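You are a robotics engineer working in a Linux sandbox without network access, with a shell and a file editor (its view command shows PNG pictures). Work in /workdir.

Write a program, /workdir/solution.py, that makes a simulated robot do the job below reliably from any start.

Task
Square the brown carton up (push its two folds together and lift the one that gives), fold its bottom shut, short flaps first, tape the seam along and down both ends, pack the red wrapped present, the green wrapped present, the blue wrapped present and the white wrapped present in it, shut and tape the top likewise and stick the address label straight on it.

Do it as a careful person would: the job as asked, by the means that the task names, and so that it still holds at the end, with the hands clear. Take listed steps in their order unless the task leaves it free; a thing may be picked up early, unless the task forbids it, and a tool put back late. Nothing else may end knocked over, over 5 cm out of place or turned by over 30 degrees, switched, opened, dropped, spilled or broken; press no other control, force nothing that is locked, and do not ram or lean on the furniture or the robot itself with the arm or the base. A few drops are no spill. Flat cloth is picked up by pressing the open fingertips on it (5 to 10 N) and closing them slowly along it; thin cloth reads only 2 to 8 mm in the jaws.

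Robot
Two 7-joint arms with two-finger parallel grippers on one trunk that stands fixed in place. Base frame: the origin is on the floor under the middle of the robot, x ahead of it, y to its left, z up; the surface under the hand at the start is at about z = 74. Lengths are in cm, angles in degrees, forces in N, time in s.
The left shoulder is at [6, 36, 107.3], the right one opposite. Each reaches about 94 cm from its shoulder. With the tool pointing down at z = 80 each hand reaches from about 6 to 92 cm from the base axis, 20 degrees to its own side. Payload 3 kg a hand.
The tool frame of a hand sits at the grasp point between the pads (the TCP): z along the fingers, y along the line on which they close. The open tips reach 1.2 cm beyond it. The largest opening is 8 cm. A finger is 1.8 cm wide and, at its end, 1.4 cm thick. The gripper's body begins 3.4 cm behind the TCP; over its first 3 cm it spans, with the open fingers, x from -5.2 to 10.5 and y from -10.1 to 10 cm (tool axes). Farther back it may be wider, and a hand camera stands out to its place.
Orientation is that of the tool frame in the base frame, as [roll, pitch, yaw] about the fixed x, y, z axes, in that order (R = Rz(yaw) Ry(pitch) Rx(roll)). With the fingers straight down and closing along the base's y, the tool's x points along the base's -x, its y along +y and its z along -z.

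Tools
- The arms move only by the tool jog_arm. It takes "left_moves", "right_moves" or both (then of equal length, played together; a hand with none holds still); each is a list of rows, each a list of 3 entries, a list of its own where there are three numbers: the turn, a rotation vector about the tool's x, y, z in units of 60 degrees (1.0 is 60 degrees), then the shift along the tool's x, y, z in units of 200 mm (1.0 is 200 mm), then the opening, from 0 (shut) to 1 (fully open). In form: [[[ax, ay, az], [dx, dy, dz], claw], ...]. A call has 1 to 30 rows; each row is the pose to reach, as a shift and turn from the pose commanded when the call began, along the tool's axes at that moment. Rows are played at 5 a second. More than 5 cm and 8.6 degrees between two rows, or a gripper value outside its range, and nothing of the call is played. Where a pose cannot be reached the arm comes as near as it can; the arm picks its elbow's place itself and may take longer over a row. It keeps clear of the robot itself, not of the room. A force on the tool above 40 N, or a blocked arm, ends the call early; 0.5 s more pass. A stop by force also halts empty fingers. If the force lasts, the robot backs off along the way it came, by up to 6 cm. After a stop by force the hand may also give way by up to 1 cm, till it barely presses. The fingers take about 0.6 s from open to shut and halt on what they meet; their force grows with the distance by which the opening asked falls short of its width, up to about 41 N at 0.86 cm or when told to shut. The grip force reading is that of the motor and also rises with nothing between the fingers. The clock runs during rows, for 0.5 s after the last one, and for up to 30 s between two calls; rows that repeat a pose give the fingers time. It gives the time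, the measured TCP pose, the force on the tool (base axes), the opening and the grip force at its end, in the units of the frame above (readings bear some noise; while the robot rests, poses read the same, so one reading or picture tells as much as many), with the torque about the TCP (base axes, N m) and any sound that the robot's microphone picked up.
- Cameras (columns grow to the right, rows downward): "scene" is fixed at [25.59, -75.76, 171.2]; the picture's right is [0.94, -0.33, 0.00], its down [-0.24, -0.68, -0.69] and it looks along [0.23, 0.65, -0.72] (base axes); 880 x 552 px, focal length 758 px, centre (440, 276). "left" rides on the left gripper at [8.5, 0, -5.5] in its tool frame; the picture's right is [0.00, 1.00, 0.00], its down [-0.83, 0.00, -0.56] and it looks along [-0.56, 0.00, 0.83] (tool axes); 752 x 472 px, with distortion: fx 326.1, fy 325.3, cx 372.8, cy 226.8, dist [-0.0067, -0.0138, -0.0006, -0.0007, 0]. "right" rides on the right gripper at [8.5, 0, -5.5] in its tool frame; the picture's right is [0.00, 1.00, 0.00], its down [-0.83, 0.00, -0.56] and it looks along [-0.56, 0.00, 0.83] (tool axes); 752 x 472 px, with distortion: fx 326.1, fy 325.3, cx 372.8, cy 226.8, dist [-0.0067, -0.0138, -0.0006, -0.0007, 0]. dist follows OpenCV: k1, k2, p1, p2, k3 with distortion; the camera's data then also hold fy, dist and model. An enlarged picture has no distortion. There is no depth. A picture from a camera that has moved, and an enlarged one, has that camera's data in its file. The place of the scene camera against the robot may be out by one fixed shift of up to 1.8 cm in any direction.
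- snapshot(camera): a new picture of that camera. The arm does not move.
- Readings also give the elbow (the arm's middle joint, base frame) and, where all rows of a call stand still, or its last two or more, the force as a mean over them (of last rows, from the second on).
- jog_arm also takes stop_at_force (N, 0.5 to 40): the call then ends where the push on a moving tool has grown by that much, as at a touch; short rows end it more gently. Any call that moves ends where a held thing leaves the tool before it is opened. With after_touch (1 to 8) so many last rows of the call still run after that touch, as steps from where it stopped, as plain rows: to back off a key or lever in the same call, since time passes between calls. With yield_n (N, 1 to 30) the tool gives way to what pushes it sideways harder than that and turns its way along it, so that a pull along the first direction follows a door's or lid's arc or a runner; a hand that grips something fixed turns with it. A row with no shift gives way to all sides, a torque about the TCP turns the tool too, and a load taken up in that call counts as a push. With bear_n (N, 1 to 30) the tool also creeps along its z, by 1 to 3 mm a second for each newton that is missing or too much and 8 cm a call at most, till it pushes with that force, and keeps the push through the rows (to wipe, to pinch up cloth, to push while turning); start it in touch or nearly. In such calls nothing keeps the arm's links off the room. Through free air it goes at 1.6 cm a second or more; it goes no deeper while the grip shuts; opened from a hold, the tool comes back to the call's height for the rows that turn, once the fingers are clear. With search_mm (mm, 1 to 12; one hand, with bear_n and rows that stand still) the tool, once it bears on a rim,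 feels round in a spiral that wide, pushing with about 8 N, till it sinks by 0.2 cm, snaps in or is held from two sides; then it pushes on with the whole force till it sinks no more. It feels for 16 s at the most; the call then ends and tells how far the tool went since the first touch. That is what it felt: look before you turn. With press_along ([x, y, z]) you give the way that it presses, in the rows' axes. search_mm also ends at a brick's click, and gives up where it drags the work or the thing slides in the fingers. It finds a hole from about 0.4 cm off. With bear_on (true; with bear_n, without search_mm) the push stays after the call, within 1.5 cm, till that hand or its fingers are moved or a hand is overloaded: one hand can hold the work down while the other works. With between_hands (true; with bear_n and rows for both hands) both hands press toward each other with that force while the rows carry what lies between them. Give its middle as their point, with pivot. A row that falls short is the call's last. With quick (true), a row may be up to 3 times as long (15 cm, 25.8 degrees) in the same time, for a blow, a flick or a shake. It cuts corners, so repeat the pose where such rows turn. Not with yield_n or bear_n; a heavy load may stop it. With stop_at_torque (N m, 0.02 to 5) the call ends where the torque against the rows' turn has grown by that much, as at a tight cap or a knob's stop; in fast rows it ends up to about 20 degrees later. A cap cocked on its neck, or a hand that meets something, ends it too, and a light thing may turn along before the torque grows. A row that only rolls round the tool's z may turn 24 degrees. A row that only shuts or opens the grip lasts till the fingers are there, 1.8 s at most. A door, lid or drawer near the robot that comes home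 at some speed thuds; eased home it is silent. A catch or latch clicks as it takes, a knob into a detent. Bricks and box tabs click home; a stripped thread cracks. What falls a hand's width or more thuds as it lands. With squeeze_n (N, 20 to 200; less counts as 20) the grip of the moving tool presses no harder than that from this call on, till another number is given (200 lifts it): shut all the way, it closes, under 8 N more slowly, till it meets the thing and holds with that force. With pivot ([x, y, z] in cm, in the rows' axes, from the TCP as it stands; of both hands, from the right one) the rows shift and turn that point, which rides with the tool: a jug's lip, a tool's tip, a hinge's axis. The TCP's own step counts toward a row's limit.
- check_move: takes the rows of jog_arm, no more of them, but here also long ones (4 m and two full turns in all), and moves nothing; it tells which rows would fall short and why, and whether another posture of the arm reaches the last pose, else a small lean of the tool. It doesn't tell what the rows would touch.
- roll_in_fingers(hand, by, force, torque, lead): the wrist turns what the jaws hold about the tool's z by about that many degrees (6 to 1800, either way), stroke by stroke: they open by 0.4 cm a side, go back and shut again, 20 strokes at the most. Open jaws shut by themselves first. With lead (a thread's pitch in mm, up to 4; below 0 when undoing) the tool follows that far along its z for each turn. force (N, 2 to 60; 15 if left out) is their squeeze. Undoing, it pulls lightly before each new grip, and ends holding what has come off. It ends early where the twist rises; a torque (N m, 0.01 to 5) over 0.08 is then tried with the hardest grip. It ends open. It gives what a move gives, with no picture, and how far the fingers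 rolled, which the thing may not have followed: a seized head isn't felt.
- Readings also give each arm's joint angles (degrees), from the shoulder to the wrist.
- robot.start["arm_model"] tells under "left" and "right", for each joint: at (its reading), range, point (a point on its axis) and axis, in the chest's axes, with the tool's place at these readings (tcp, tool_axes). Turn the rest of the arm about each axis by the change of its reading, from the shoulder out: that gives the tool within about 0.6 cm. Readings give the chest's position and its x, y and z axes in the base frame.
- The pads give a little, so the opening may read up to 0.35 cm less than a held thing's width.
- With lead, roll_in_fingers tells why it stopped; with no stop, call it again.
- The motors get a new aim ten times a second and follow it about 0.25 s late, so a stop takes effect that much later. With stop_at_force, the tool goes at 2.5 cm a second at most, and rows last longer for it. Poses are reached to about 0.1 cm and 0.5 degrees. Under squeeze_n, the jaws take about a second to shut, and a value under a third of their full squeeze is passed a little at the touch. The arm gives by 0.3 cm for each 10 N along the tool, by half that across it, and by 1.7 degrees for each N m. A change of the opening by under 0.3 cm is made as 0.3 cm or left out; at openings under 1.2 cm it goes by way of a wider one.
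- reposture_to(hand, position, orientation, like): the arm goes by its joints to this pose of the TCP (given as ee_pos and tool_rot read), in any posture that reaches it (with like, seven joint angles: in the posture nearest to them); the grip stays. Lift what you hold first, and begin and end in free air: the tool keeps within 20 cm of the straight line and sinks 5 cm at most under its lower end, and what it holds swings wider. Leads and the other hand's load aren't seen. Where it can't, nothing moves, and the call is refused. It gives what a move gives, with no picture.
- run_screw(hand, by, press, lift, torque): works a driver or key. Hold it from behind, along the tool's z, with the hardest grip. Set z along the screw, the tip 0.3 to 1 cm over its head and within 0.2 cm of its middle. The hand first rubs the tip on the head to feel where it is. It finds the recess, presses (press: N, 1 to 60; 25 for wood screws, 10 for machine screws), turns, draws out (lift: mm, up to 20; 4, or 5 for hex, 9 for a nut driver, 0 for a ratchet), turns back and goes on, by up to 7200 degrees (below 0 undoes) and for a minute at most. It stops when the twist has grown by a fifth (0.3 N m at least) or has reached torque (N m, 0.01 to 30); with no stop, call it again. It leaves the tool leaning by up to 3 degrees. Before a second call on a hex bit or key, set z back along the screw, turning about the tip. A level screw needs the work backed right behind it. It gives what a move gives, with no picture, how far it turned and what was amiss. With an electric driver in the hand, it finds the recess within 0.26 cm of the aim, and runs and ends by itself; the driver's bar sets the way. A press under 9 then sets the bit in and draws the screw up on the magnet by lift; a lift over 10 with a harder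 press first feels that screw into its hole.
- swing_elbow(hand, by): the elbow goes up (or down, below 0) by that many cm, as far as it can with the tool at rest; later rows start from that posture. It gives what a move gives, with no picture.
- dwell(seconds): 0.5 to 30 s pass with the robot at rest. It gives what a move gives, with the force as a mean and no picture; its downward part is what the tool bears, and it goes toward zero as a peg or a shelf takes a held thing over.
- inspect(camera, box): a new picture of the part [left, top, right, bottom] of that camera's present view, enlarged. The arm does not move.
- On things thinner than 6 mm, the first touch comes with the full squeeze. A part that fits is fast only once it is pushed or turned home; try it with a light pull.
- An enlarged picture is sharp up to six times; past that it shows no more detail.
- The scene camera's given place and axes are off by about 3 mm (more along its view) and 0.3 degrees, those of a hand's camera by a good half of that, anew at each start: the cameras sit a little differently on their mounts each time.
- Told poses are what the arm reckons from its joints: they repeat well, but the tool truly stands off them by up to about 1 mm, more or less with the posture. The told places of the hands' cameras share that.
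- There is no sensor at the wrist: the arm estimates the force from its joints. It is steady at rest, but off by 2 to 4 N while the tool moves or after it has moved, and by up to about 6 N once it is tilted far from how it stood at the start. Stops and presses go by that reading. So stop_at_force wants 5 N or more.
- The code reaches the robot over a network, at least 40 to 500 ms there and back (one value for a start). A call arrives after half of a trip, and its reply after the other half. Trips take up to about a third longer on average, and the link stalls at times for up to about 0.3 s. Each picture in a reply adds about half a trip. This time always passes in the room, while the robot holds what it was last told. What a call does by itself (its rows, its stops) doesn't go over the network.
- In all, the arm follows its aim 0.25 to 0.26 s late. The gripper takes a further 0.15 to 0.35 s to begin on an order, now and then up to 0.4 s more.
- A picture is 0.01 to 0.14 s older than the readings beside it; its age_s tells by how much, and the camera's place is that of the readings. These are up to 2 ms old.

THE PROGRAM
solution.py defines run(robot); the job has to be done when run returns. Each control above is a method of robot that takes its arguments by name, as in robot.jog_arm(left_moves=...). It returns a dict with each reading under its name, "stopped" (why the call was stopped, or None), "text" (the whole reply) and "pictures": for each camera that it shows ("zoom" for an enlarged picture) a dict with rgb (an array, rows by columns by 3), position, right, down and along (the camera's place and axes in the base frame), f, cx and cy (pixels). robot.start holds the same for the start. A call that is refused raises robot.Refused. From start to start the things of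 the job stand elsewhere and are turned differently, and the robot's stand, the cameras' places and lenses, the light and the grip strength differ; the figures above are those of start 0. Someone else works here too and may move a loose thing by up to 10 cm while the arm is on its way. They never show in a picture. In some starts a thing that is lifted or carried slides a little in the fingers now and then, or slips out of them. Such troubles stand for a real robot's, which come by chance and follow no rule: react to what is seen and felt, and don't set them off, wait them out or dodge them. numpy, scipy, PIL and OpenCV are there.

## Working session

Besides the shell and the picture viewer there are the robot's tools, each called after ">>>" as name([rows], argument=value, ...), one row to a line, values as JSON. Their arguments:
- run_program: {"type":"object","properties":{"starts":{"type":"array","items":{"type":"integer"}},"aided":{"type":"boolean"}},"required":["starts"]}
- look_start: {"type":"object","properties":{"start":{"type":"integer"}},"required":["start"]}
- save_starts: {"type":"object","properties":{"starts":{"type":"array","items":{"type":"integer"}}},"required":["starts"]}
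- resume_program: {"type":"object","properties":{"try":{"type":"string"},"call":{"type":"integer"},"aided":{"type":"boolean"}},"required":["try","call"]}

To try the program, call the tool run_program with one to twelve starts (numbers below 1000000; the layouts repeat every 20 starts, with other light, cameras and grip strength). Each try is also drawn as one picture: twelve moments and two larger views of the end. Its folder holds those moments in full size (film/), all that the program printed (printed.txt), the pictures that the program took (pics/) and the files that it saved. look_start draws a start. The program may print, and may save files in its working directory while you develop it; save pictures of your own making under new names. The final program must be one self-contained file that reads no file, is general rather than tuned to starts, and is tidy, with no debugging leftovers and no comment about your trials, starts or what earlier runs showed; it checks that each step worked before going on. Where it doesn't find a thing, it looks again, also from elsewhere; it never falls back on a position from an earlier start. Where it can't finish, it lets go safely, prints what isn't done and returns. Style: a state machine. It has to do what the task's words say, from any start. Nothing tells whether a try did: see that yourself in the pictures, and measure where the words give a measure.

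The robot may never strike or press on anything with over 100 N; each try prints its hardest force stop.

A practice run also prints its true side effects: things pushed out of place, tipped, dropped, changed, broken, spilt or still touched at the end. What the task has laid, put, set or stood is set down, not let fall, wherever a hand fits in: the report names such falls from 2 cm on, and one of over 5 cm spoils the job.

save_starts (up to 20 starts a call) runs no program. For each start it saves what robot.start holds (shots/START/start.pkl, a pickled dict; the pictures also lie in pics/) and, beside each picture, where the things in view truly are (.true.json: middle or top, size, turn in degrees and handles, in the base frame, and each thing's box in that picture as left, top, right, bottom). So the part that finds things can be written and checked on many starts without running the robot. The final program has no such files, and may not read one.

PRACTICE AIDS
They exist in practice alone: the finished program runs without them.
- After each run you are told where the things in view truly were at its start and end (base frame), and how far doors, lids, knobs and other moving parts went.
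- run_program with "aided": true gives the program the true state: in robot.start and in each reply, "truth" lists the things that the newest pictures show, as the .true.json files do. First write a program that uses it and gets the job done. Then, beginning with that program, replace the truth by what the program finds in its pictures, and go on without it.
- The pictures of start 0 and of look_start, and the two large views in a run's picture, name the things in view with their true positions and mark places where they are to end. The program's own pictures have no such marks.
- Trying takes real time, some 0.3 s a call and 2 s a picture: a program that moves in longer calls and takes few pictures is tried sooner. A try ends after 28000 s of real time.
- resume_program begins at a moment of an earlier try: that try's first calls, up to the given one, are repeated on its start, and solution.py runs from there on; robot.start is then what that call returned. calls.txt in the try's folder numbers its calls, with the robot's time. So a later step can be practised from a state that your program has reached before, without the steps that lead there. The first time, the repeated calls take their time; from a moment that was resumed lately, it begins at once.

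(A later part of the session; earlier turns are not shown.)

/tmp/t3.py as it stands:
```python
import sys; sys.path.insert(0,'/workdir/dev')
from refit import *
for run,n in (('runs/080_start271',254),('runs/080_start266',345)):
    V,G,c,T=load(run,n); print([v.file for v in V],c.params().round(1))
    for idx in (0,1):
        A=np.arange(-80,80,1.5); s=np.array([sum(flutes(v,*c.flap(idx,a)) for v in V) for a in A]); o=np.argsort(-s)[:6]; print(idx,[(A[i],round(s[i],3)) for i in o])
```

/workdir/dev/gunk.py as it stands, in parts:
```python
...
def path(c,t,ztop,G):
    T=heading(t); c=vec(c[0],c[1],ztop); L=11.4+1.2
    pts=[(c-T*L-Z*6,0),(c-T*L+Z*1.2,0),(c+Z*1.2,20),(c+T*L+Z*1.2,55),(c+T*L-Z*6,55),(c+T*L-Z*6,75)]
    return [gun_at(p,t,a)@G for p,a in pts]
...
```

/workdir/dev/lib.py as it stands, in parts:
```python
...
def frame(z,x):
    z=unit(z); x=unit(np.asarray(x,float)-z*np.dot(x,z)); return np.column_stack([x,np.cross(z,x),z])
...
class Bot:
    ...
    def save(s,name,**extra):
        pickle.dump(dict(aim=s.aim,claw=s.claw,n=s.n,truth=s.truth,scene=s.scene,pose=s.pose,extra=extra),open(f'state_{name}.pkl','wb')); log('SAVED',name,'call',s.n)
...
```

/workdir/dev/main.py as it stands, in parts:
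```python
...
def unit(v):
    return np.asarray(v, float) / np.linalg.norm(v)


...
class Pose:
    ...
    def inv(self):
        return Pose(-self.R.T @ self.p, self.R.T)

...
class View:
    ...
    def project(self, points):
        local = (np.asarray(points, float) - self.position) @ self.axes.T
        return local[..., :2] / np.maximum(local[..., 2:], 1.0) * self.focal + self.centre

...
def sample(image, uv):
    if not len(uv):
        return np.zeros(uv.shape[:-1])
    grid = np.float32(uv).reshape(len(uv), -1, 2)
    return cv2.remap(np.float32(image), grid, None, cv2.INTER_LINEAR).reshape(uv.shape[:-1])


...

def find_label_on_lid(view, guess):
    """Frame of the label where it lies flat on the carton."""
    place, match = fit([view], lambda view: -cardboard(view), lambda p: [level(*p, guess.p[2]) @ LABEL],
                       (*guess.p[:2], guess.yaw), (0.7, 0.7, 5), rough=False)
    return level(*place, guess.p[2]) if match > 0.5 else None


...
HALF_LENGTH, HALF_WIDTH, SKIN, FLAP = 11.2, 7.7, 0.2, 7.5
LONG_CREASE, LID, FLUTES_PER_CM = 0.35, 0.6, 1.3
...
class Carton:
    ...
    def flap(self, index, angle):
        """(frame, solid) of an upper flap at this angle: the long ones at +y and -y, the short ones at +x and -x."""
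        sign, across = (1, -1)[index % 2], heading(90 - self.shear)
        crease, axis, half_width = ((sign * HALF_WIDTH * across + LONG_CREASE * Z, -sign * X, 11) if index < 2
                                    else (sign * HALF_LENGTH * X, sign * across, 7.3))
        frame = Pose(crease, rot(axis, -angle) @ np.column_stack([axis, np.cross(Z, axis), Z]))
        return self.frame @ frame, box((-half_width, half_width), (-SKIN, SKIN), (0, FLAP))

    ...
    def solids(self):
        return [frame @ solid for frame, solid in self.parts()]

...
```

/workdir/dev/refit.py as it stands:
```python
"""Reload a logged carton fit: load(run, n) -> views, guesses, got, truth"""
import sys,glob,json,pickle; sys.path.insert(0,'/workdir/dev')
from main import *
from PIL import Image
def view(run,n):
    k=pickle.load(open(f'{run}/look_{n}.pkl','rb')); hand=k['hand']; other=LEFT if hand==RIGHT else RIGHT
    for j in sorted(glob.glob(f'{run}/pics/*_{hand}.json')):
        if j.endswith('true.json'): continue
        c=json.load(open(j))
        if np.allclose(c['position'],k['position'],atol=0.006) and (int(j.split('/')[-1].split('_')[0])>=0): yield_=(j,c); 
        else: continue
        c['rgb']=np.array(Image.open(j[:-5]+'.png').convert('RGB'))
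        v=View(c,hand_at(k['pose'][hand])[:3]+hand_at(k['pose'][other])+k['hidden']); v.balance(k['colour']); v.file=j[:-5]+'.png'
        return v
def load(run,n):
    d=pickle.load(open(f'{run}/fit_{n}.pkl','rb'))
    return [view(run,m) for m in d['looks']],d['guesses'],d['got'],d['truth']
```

```bash
cd /workdir; cat >> /tmp/t3.py <<'E'
    ims=[]
    for v in V:
        im=np.array(Image.open(v.file).convert('RGB')); 
        for s in c.solids():
            uv=v.project(s); cv2.polylines(im,[cv2.convexHull(np.int32(uv))],True,(0,255,0),1)
        im[~v.seen]//=2
        ims.append(im)
    Image.fromarray(np.hstack(ims)).save(f'/tmp/f_{n}.png')
Image.fromarray(np.vstack([np.array(Image.open(f'/tmp/f_{n}.png')) for n in (254,345)])).save('view/m.png')
E
python3 /tmp/t3.py >/dev/null
```

```text
(no output)
```

View /workdir/view/m.png

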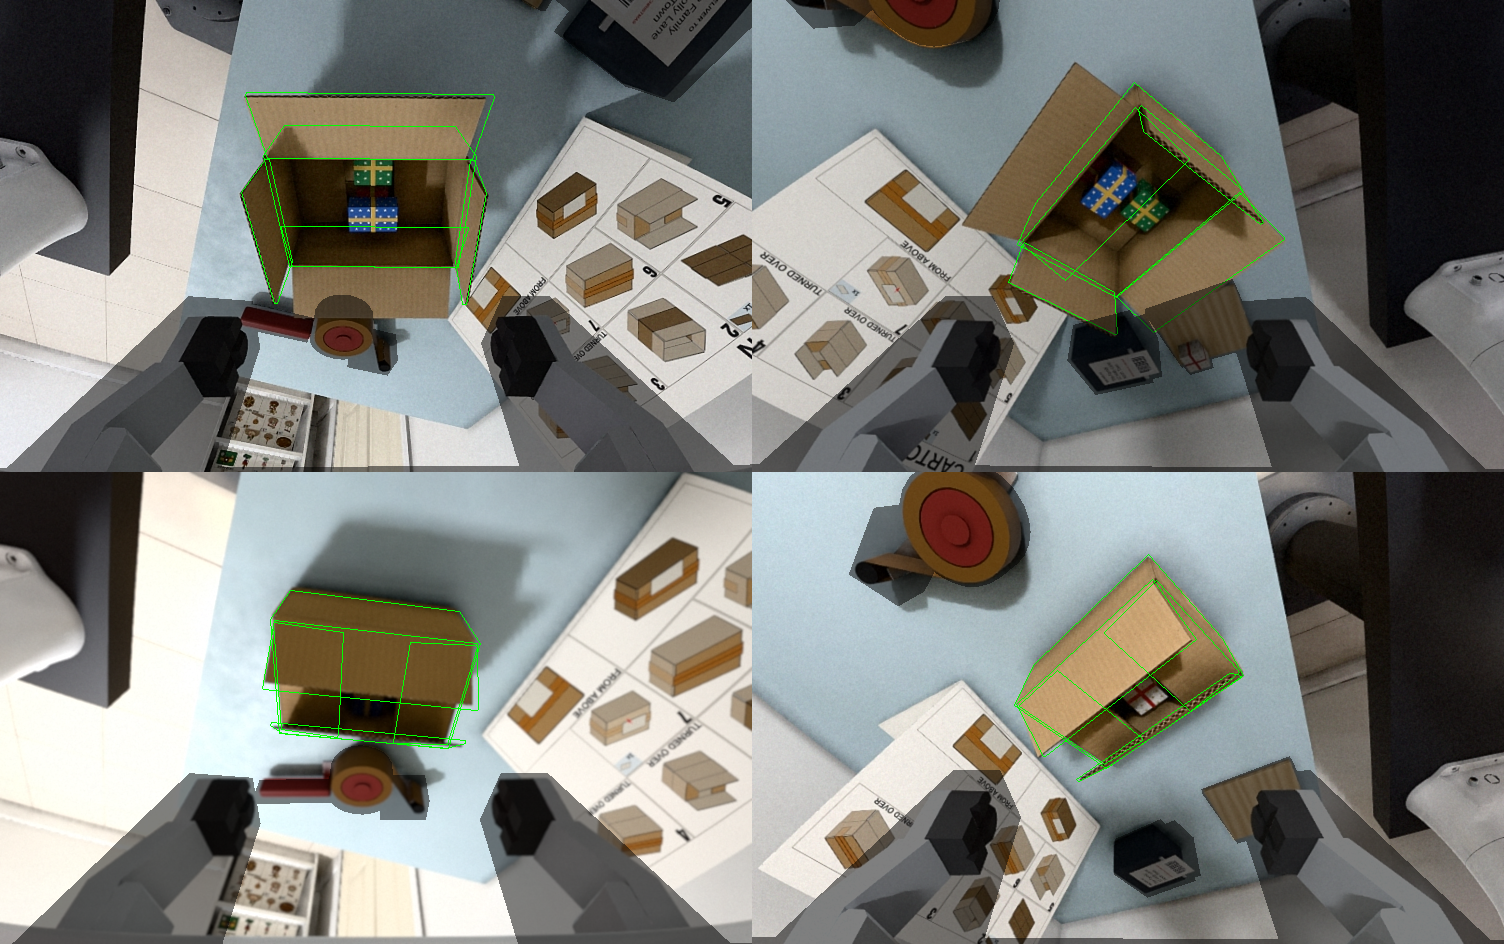

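```bash
cd /workdir; cat runs/06[4-7]_*/brief.txt runs/074_*/brief.txt runs/080_*/brief.txt | grep -E ' carton \[.*m0\.[0-6]' | sed -E 's/^ *#[0-9]+ carton \[[^]]*\]//' | sort -t m -k2 | cut -c1-110 | head -50; grep -n "def wrapping" -A14 src/p3*.py; grep -n "def cardboard" -A5 src/p3*.py
```

```text
 z84 sh0 L[-21,-8] S[2,-4] m0.41 | err [-0.5,0.9,-6.1] -89.0 th87 [0,1,0,1]
 z84 sh1 L[-22,-8] S[3,-4] m0.41 | err [-0.5,1.0,-6.1] -89.0 th87 [0,1,0,1]
 z84 sh0 L[-21,-8] S[2,-3] m0.42 | err [-0.5,1.0,-6.1] -89.3 th87 [0,1,0,1]
 z84 sh0 L[-21,-14] S[3,-4] m0.43 | err [-0.5,0.9,-6.1] -88.7 th87 [0,1,0,1]
 z84 sh11 L[-17,-3] S[1,0] m0.45 | err [-2.3,0.7,-6.1] -90.0 th87 [0,1,0,1]
 z84 sh4 L[-11,-6] S[0,-12] m0.47 | err [-1.8,0.3,-6.1] 89.9 th87 [0,1,-1,1]
 z84 sh4 L[-12,-5] S[1,-13] m0.48 | err [-1.7,0.3,-6.1] 89.9 th87 [0,1,-1,1]
 z84 sh-0 L[-12,-5] S[7,-3] m0.49 | err [-1.2,0.2,-6.1] -89.8 th87 [0,1,-1,1]
 z84 sh3 L[-12,-5] S[4,-15] m0.49 | err [-1.5,0.2,-6.1] 90.0 th87 [0,1,-1,1]
 z84 sh-1 L[-10,-7] S[7,-11] m0.53 | err [-0.5,0.2,-6.1] 89.9 th87 [0,1,0,1]
 z84 sh-1 L[-10,-6] S[7,-11] m0.53 | err [-0.5,0.2,-6.1] 90.0 th87 [0,1,0,1]
 z84 sh-1 L[-9,-7] S[7,-11] m0.53 | err [-0.5,0.2,-6.1] 90.0 th87 [0,1,0,1]
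 z91 sh2 L[-2,6] S[68,56] m0.55 | err [0.3,-0.6,0.0] 0.1 th87 [0,-2,62,61]
 z84 sh-2 L[-10,-6] S[5,-9] m0.56 | err [-0.6,0.2,-6.1] -89.9 th87 [0,1,0,1]
 z84 sh-0 L[-6,-10] S[7,-9] m0.57 | err [-1.2,-0.1,-6.1] 89.2 th87 [0,1,-1,1]
 z84 sh-0 L[-6,-10] S[7,-9] m0.58 | err [-1.2,-0.1,-6.1] 89.2 th87 [0,1,-1,1]
 z84 sh-0 L[-6,-10] S[7,-9] m0.59 | err [-1.3,-0.1,-6.1] 89.2 th87 [0,1,-1,1]
 z91 sh4 L[50,56] S[87,85] m0.59 | err [0.0,-0.2,0.0] 0.4 th88 [50,50,89,89]
 z84 sh-1 L[40,48] S[85,84] m0.59 | err [0.1,-0.2,0.0] 0.8 th87 [39,40,88,88]
 z91 sh5 L[0,-8] S[62,64] m0.60 | err [-0.1,-0.0,0.0] -0.4 th88 [0,-6,61,63]
 z84 sh0 L[-10,-4] S[10,-9] m0.60 | err [-0.8,0.2,-6.1] 89.6 th87 [0,1,0,1]
 z84 sh1 L[-4,-12] S[8,10] m0.60 | err [-1.2,0.2,-6.1] -89.8 th87 [0,1,-1,1]
 z84 sh-2 L[40,48] S[85,82] m0.60 | err [0.1,-0.3,0.0] 0.4 th87 [39,40,88,88]
 z84 sh-2 L[52,-72] S[3,-2] m0.61 | err [0.2,-0.1,0.0] 0.5 th88 [-77,-63,0,1]
 z84 sh-3 L[67,-65] S[4,-2] m0.61 | err [0.3,0.0,0.0] -0.2 th87 [-65,-64,-1,1]
 z84 sh-2 L[-70,78] S[6,-2] m0.62 | err [0.4,-0.1,0.0] 0.7 th87 [-67,-67,0,1]
 z84 sh-2 L[-70,78] S[6,-2] m0.62 | err [0.4,-0.1,0.0] 0.7 th87 [-67,-67,0,1]
 z84 sh-2 L[-71,76] S[6,-2] m0.62 | err [0.4,-0.1,0.0] 0.7 th87 [-69,-69,0,1]
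 z84 sh-1 L[91,91] S[90,90] m0.63 | err [0.1,-0.3,0.0] 0.3 th87 [90,90,90,90]
 z84 sh-2 L[38,46] S[63,62] m0.63 | err [0.2,-0.2,0.0] 0.4 th87 [39,40,88,88]
 z84 sh-2 L[-65,78] S[4,-2] m0.63 | err [0.4,-0.1,0.0] 0.5 th87 [-64,-64,0,1]
 z84 sh-3 L[90,94] S[91,90] m0.63 | err [0.4,0.1,0.0] 0.4 th87 [90,90,90,90]
 z84 sh-3 L[90,94] S[91,90] m0.64 | err [0.4,0.1,0.0] 0.4 th87 [90,90,90,90]
 z84 sh-2 L[-2,-5] S[8,-3] m0.64 | err [0.4,0.5,0.0] 0.8 th87 [-9,-6,-1,1]
 z84 sh-2 L[-12,-8] S[8,-3] m0.64 | err [0.4,0.5,0.0] 1.0 th87 [-17,-8,-1,1]
 z91 sh1 L[-2,8] S[66,58] m0.65 | err [0.2,-0.4,0.0] -0.6 th87 [0,0,61,61]
 z84 sh-2 L[7,1] S[8,-3] m0.65 | err [0.3,0.6,0.0] 0.5 th87 [1,1,-1,1]
 z91 sh4 L[1,0] S[70,57] m0.65 | err [0.5,0.1,0.0] 0.4 th87 [0,0,60,60]
 z91 sh16 L[0,-8] S[4,-2] m0.66 | err [0.2,-0.1,0.0] -0.0 th76 [1,-6,0,0]
 z91 sh3 L[50,56] S[85,85] m0.66 | err [0.2,-0.3,0.0] 0.2 th88 [50,50,89,89]
 z84 sh-2 L[43,42] S[85,85] m0.66 | err [0.3,0.1,0.0] 0.5 th87 [39,40,88,88]
 z91 sh21 L[-2,1] S[3,0] m0.66 | err [0.4,0.0,0.0] -1.1 th74 [0,0,0,0]
 z84 sh-2 L[90,94] S[91,89] m0.66 | err [0.4,0.1,0.0] 0.4 th87 [90,90,90,90]
 z91 sh3 L[0,-6] S[66,63] m0.67 | err [-0.0,-0.1,0.0] 0.1 th87 [0,-6,61,63]
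 z84 sh0 L[-2,-11] S[63,63] m0.67 | err [0.1,0.3,0.0] -0.2 th87 [-8,-8,61,60]
 z91 sh-0 L[1,6] S[68,58] m0.67 | err [0.3,-0.5,0.0] -1.9 th87 [0,-2,62,61]
 z84 sh-2 L[24,37] S[69,53] m0.68 | err [0.2,0.6,0.0] 0.4 th87 [14,39,88,88]
 z84 sh-2 L[-12,-5] S[64,51] m0.68 | err [0.2,0.6,0.0] 0.7 th87 [-18,-6,53,58]
 z91 sh3 L[0,-5] S[62,58] m0.69 | err [-0.0,0.2,0.0] -0.5 th87 [0,-4,61,60]
 z91 sh7 L[0,-5] S[62,65] m0.69 | err [-0.1,0.2,0.0] 0.0 th87 [0,-4,60,62]
46:def wrapping(view, name):
47-    """Evidence for a present's paper; its ribbon counts as background."""
48-    if name == 'red':
49-        mask = (view.green < -0.2) & (view.warm > 0.6)
50-    elif name == 'green':
51-        mask = view.green - 0.35 * np.maximum(view.warm, 0) > 0.3
52-    elif name == 'blue':
53-        mask = (view.warm < -0.45) & (shade(view) > -1.3 + 0.8 * (view.warm + 0.6)) & (view.green < 0.5)
54-    else:
55-        dark = np.maximum(-shade(view), 0)
56-        mask = (view.warm > 0.1) & (view.warm < 0.45 + 0.3 * dark) & (abs(view.green) < 0.15) & (dark < 1.1)
57-    return 2 * cv2.GaussianBlur(np.float32(mask), (0, 0), 1) - 1
58-
59-
60-def without(plan, solids):
34:def cardboard(view):
35-    return ramp(view.warm, 0.5, 0.2)
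36-
37-
38-def red_plastic(view):
39-    return ramp(-view.green, 0.2, 0.2)
```

```bash
cd /workdir; cat > /tmp/t4.py <<'E'
import sys; sys.path.insert(0,'/workdir/dev')
from refit import *
import main
def flutes2(view, frame, solid):
    if unit(frame.inv() @ view.position - FLAP * Z)[2] < 0.1:
        return 0,0
    x = np.linspace(-1, 1, 4)[:, None] * (solid[-1, 0] - 2.8) + np.linspace(-2.3, 2.3, 47)
    uv=view.project(frame @ (x[..., None] * X + FLAP * Z))
    light = sample(view.light, uv)
    card=np.mean((sample(view.warm,uv)>0.2)&(abs(sample(view.green,uv))<0.25),1)>0.6
    light = (light - light.mean(1, keepdims=True)) * np.hanning(47)
    finer, at, coarser = (abs(np.mean(light * np.exp(2j * np.pi * x * (FLUTES_PER_CM + detuning)), 1))
                          for detuning in (0.45, 0, -0.45))
    s=4 * at - 2 * (finer + coarser)
    return np.median(s),np.median(s*card)
n=0;bad=[0,0]
for run in sorted(glob.glob('runs/080_*'))[int(sys.argv[1])::2]:
    for f in sorted(glob.glob(run+'/fit_*.pkl')):
        k=int(f.split('_')[-1][:-4]); V,G,c,T=load(run,k)
        if None in V: continue
        e='bottom' if c.frame.p[2]>88 else 'top'
        tr=[T.get(f'brown carton {w} {e} flap',{}).get('now') for w in('front','back')]
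        if None in tr or abs(tr[0]-tr[1])>8 or tr[0]>80: continue
        for idx in (0,1):
            A=np.arange(-80,80,1.5); s=np.array([np.sum([flutes2(v,*c.flap(idx,a)) for v in V],0) for a in A])
            near=abs(A-np.mean(tr))<14; n+=1
            r=[(s[near,j].max(),s[~near,j].max()) for j in (0,1)]
            if any(a<1.5*b or a<0.025 for a,b in r): print(run[-3:],k,idx,tr,np.round(r,3).tolist())
print(n)
E
(timeout 550 python3 /tmp/t4.py 0 > /tmp/o0 &  timeout 550 python3 /tmp/t4.py 1 > /tmp/o1; wait); cat /tmp/o0 /tmp/o1
```

```text
261 195 0 [-64.7, -63.2] [[0.0, 0.003], [0.0, 0.001]]
261 217 0 [-64.7, -63.1] [[0.0, 0.007], [0.0, 0.001]]
261 237 0 [-64.7, -63.1] [[0.0, 0.005], [0.0, 0.005]]
261 258 0 [-64.7, -63.1] [[0.0, 0.004], [0.0, 0.004]]
268 246 0 [-64.5, -63.8] [[0.0, 0.002], [0.0, 0.0]]
268 268 0 [-64.4, -63.7] [[0.0, 0.001], [0.0, 0.001]]
268 288 0 [-64.4, -63.7] [[0.0, 0.002], [0.0, 0.001]]
268 308 0 [-64.4, -63.7] [[0.0, 0.001], [0.0, 0.001]]
271 196 0 [-64.1, -63.9] [[0.0, 0.005], [0.0, 0.0]]
271 219 0 [-64.0, -63.8] [[0.0, 0.004], [0.0, 0.004]]
271 239 0 [-64.0, -63.8] [[0.0, 0.005], [0.0, 0.002]]
271 245 1 [-64.0, -63.8] [[0.047, 0.072], [0.047, 0.01]]
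271 254 1 [-67.2, -66.8] [[0.04, 0.053], [0.04, 0.011]]
271 257 1 [-67.2, -66.8] [[0.034, 0.052], [0.034, 0.011]]
271 266 1 [-69.3, -69.0] [[0.039, 0.037], [0.039, 0.009]]
271 281 0 [-69.3, -69.0] [[0.0, 0.002], [0.0, 0.004]]
271 287 1 [-69.3, -69.0] [[0.035, 0.043], [0.035, 0.01]]
275 179 0 [-64.8, -64.2] [[0.0, 0.005], [0.0, 0.002]]
275 201 0 [-64.7, -64.1] [[0.0, 0.002], [0.0, 0.002]]
275 220 0 [-64.6, -64.0] [[0.0, 0.011], [0.0, 0.002]]
275 239 0 [-64.6, -64.0] [[0.0, 0.002], [0.0, 0.002]]
277 163 1 [-64.8, -64.6] [[0.024, 0.014], [0.024, 0.008]]
277 176 0 [-64.8, -64.6] [[0.0, 0.001], [0.0, 0.0]]
277 176 1 [-64.8, -64.6] [[0.023, 0.003], [0.023, 0.003]]
277 184 1 [-64.8, -64.6] [[0.023, 0.01], [0.023, 0.009]]
277 198 0 [-64.8, -64.6] [[0.0, 0.0], [0.0, 0.0]]
277 198 1 [-64.8, -64.6] [[0.025, 0.003], [0.025, 0.003]]
277 204 1 [-64.8, -64.6] [[0.023, 0.019], [0.023, 0.009]]
277 217 0 [-64.8, -64.6] [[0.0, 0.0], [0.0, 0.0]]
277 217 1 [-64.8, -64.6] [[0.02, 0.002], [0.02, 0.002]]
277 223 1 [-64.8, -64.6] [[0.022, 0.009], [0.022, 0.009]]
277 240 0 [-64.8, -64.6] [[0.0, 0.0], [0.0, 0.0]]
277 240 1 [-64.8, -64.6] [[0.022, 0.002], [0.022, 0.002]]
277 246 1 [-64.8, -64.6] [[0.022, 0.008], [0.022, 0.008]]
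279 256 0 [-64.5, -63.6] [[0.0, 0.0], [0.0, 0.001]]
279 281 0 [-64.5, -63.6] [[0.0, 0.006], [0.0, 0.001]]
279 303 0 [-64.5, -63.6] [[0.0, 0.004], [0.0, 0.004]]
279 330 0 [-64.5, -63.6] [[0.0, 0.003], [0.0, 0.001]]
246
266 121 1 [49.6, 49.6] [[0.084, 0.007], [0.008, 0.007]]
266 199 0 [-64.7, -63.7] [[0.024, 0.007], [0.024, 0.006]]
266 213 0 [-64.7, -63.7] [[0.0, 0.003], [0.0, 0.0]]
266 221 0 [-64.6, -63.7] [[0.024, 0.006], [0.024, 0.009]]
266 235 0 [-64.6, -63.7] [[0.0, 0.007], [0.0, 0.003]]
266 241 0 [-64.6, -63.7] [[0.021, 0.006], [0.021, 0.005]]
266 255 0 [-64.6, -63.7] [[0.0, 0.004], [0.0, 0.003]]
266 278 0 [-64.6, -63.7] [[0.0, 0.003], [0.0, 0.003]]
266 284 0 [-64.6, -63.7] [[0.019, 0.011], [0.019, 0.005]]
269 310 0 [-65.0, -64.4] [[0.0, 0.008], [0.0, 0.002]]
269 332 0 [-65.0, -64.3] [[0.0, 0.005], [0.0, 0.003]]
269 338 0 [-65.0, -64.3] [[0.032, 0.044], [0.031, 0.009]]
269 361 0 [-68.6, -67.9] [[0.0, 0.013], [0.0, 0.006]]
269 382 0 [-68.5, -67.8] [[0.0, 0.005], [0.0, 0.005]]
272 235 0 [-64.6, -64.2] [[0.0, 0.004], [0.0, 0.002]]
272 257 0 [-64.5, -64.1] [[0.0, 0.002], [0.0, 0.002]]
272 278 0 [-64.5, -64.1] [[0.0, 0.0], [0.0, 0.0]]
272 303 0 [-64.5, -64.1] [[0.0, 0.0], [0.0, 0.0]]
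276 114 1 [49.7, 49.8] [[0.204, 0.009], [0.016, 0.009]]
276 203 0 [-64.4, -64.1] [[0.0, 0.003], [0.0, 0.001]]
276 225 0 [-64.4, -64.1] [[0.0, 0.002], [0.0, 0.001]]
276 259 0 [-64.4, -64.1] [[0.0, 0.002], [0.0, 0.002]]
276 281 0 [-64.4, -64.1] [[0.0, 0.002], [0.0, 0.001]]
278 159 0 [-64.9, -64.3] [[0.034, 0.01], [0.022, 0.006]]
278 172 0 [-64.9, -64.3] [[0.0, 0.002], [0.0, 0.002]]
278 194 0 [-64.8, -64.3] [[0.0, 0.004], [0.0, 0.004]]
278 200 0 [-64.8, -64.3] [[0.038, 0.027], [0.033, 0.007]]
278 233 0 [-64.8, -64.3] [[0.0, 0.004], [0.0, 0.003]]
278 253 0 [-64.8, -64.3] [[0.0, 0.005], [0.0, 0.005]]
297 169 0 [-65.2, -64.1] [[0.0, 0.003], [0.0, 0.0]]
297 191 0 [-65.2, -64.1] [[0.0, 0.001], [0.0, 0.0]]
297 211 0 [-65.2, -64.1] [[0.0, 0.005], [0.0, 0.003]]
297 234 0 [-65.2, -64.1] [[0.0, 0.002], [0.0, 0.001]]
250
```

```bash
cd /workdir; for r in runs/080_*; do echo -n "${r:14} "; sed -n '/>take_label/,$p' $r/brief.txt | grep -E "carton \[|find_label_on_lid" | head -3 | sed -E 's/ z84.*//; s/ *#[0-9]+ //; s/find_label_on_lid//' | tr '\n' '|' | cut -c1-200; echo; done; grep -n "def find_label_on_lid" -A16 src/p3*.py
```

```text
261 carton [45.0,-10.1,28.9]|  [42.6,-6.9,27.6] err[-0.0,0.0,-0.4]|  [42.6,-6.8,27.6] err[-0.0,0.1,-0.4]|

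266 carton [51.7,-21.4,17.9]|  [50.3,-17.9,16.7] err[-0.1,0.3,-0.3]|  [50.3,-17.9,16.7] err[-0.1,0.3,-0.3]|

268 carton [51.6,-21.6,13.2]|  [50.3,-18.2,13.7] err[-0.1,0.1,-0.3]|  [50.3,-18.3,13.8] err[-0.1,0.0,-0.2]|

269 carton [54.5,-22.3,11.1]|  [53.8,-18.9,11.6] err[0.0,0.0,-0.4]|  [53.8,-18.9,11.5] err[0.0,-0.0,-0.5]|

271 carton [50.5,-18.0,16.1]|  [49.0,-14.8,17.0] err[-0.1,-0.1,0.0]|  [49.0,-14.8,17.1] err[-0.1,-0.1,0.1]|

272 carton [55.4,1.7,2.6]|  [55.1,5.1,3.2] err[0.0,-0.0,0.2]|  [55.1,5.1,3.2] err[0.0,-0.0,0.2]|

275 carton [49.3,-12.3,29.0]|  [46.5,-8.9,27.4] err[-0.4,-0.1,-0.6]|  [46.5,-8.9,27.4] err[-0.4,-0.1,-0.6]|

276 carton [51.3,-18.2,22.6]|  [49.4,-14.7,22.3] err[0.0,0.1,0.3]|  [49.4,-14.7,22.2] err[0.0,0.1,0.2]|

277 carton [47.6,-15.0,22.6]|  [45.9,-11.3,21.8] err[-0.1,0.1,-0.2]|  [45.9,-11.4,21.8] err[-0.1,0.0,-0.2]|

278 carton [52.8,2.6,-0.3]|  NONE true[47.2,6.7,84.5]-84.0 tilt0 tilt0|  NONE true[47.2,6.7,84.5]-84.0 tilt0 tilt0|

279 carton [50.3,3.3,-0.1]|  [49.5,6.8,0.2] err[-0.2,-0.1,0.2]|  [49.4,6.8,0.1] err[-0.3,-0.1,0.1]|

297 carton [49.2,-14.6,20.6]|  [47.6,-11.2,20.7] err[-0.0,-0.1,-0.3]|  [47.6,-11.3,20.6] err[-0.1,-0.1,-0.4]|

193:def find_label_on_lid(view, guess):
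194-    """Frame of the label where it lies flat on the carton."""
195-    place, match = fit([view], lambda view: -cardboard(view), lambda p: [level(*p, guess.p[2]) @ LABEL],
196-                       (*guess.p[:2], guess.yaw), (0.7, 0.7, 5), rough=False)
197-    return level(*place, guess.p[2]) if match > 0.5 else None
198-
199-
200-def find_board(views, taken):
201-    plan = without(plan_view(views, lambda view: ramp(abs(view.warm), 0.15, 0.06), TABLE + 0.8), taken)
202-    place, score = spot(plan, [(-1, rectangle(-11.5, 11.5, -10.5, 10.5)), (1, BOARD)], range(0, 180, 4))
203-    return level(*place) if score > 0.6 else None
204-
205-
206-def present_solid(size):
207-    return box((-size[0] / 2, size[0] / 2), (-size[1] / 2, size[1] / 2), (0, size[2]))
208-
209-
```

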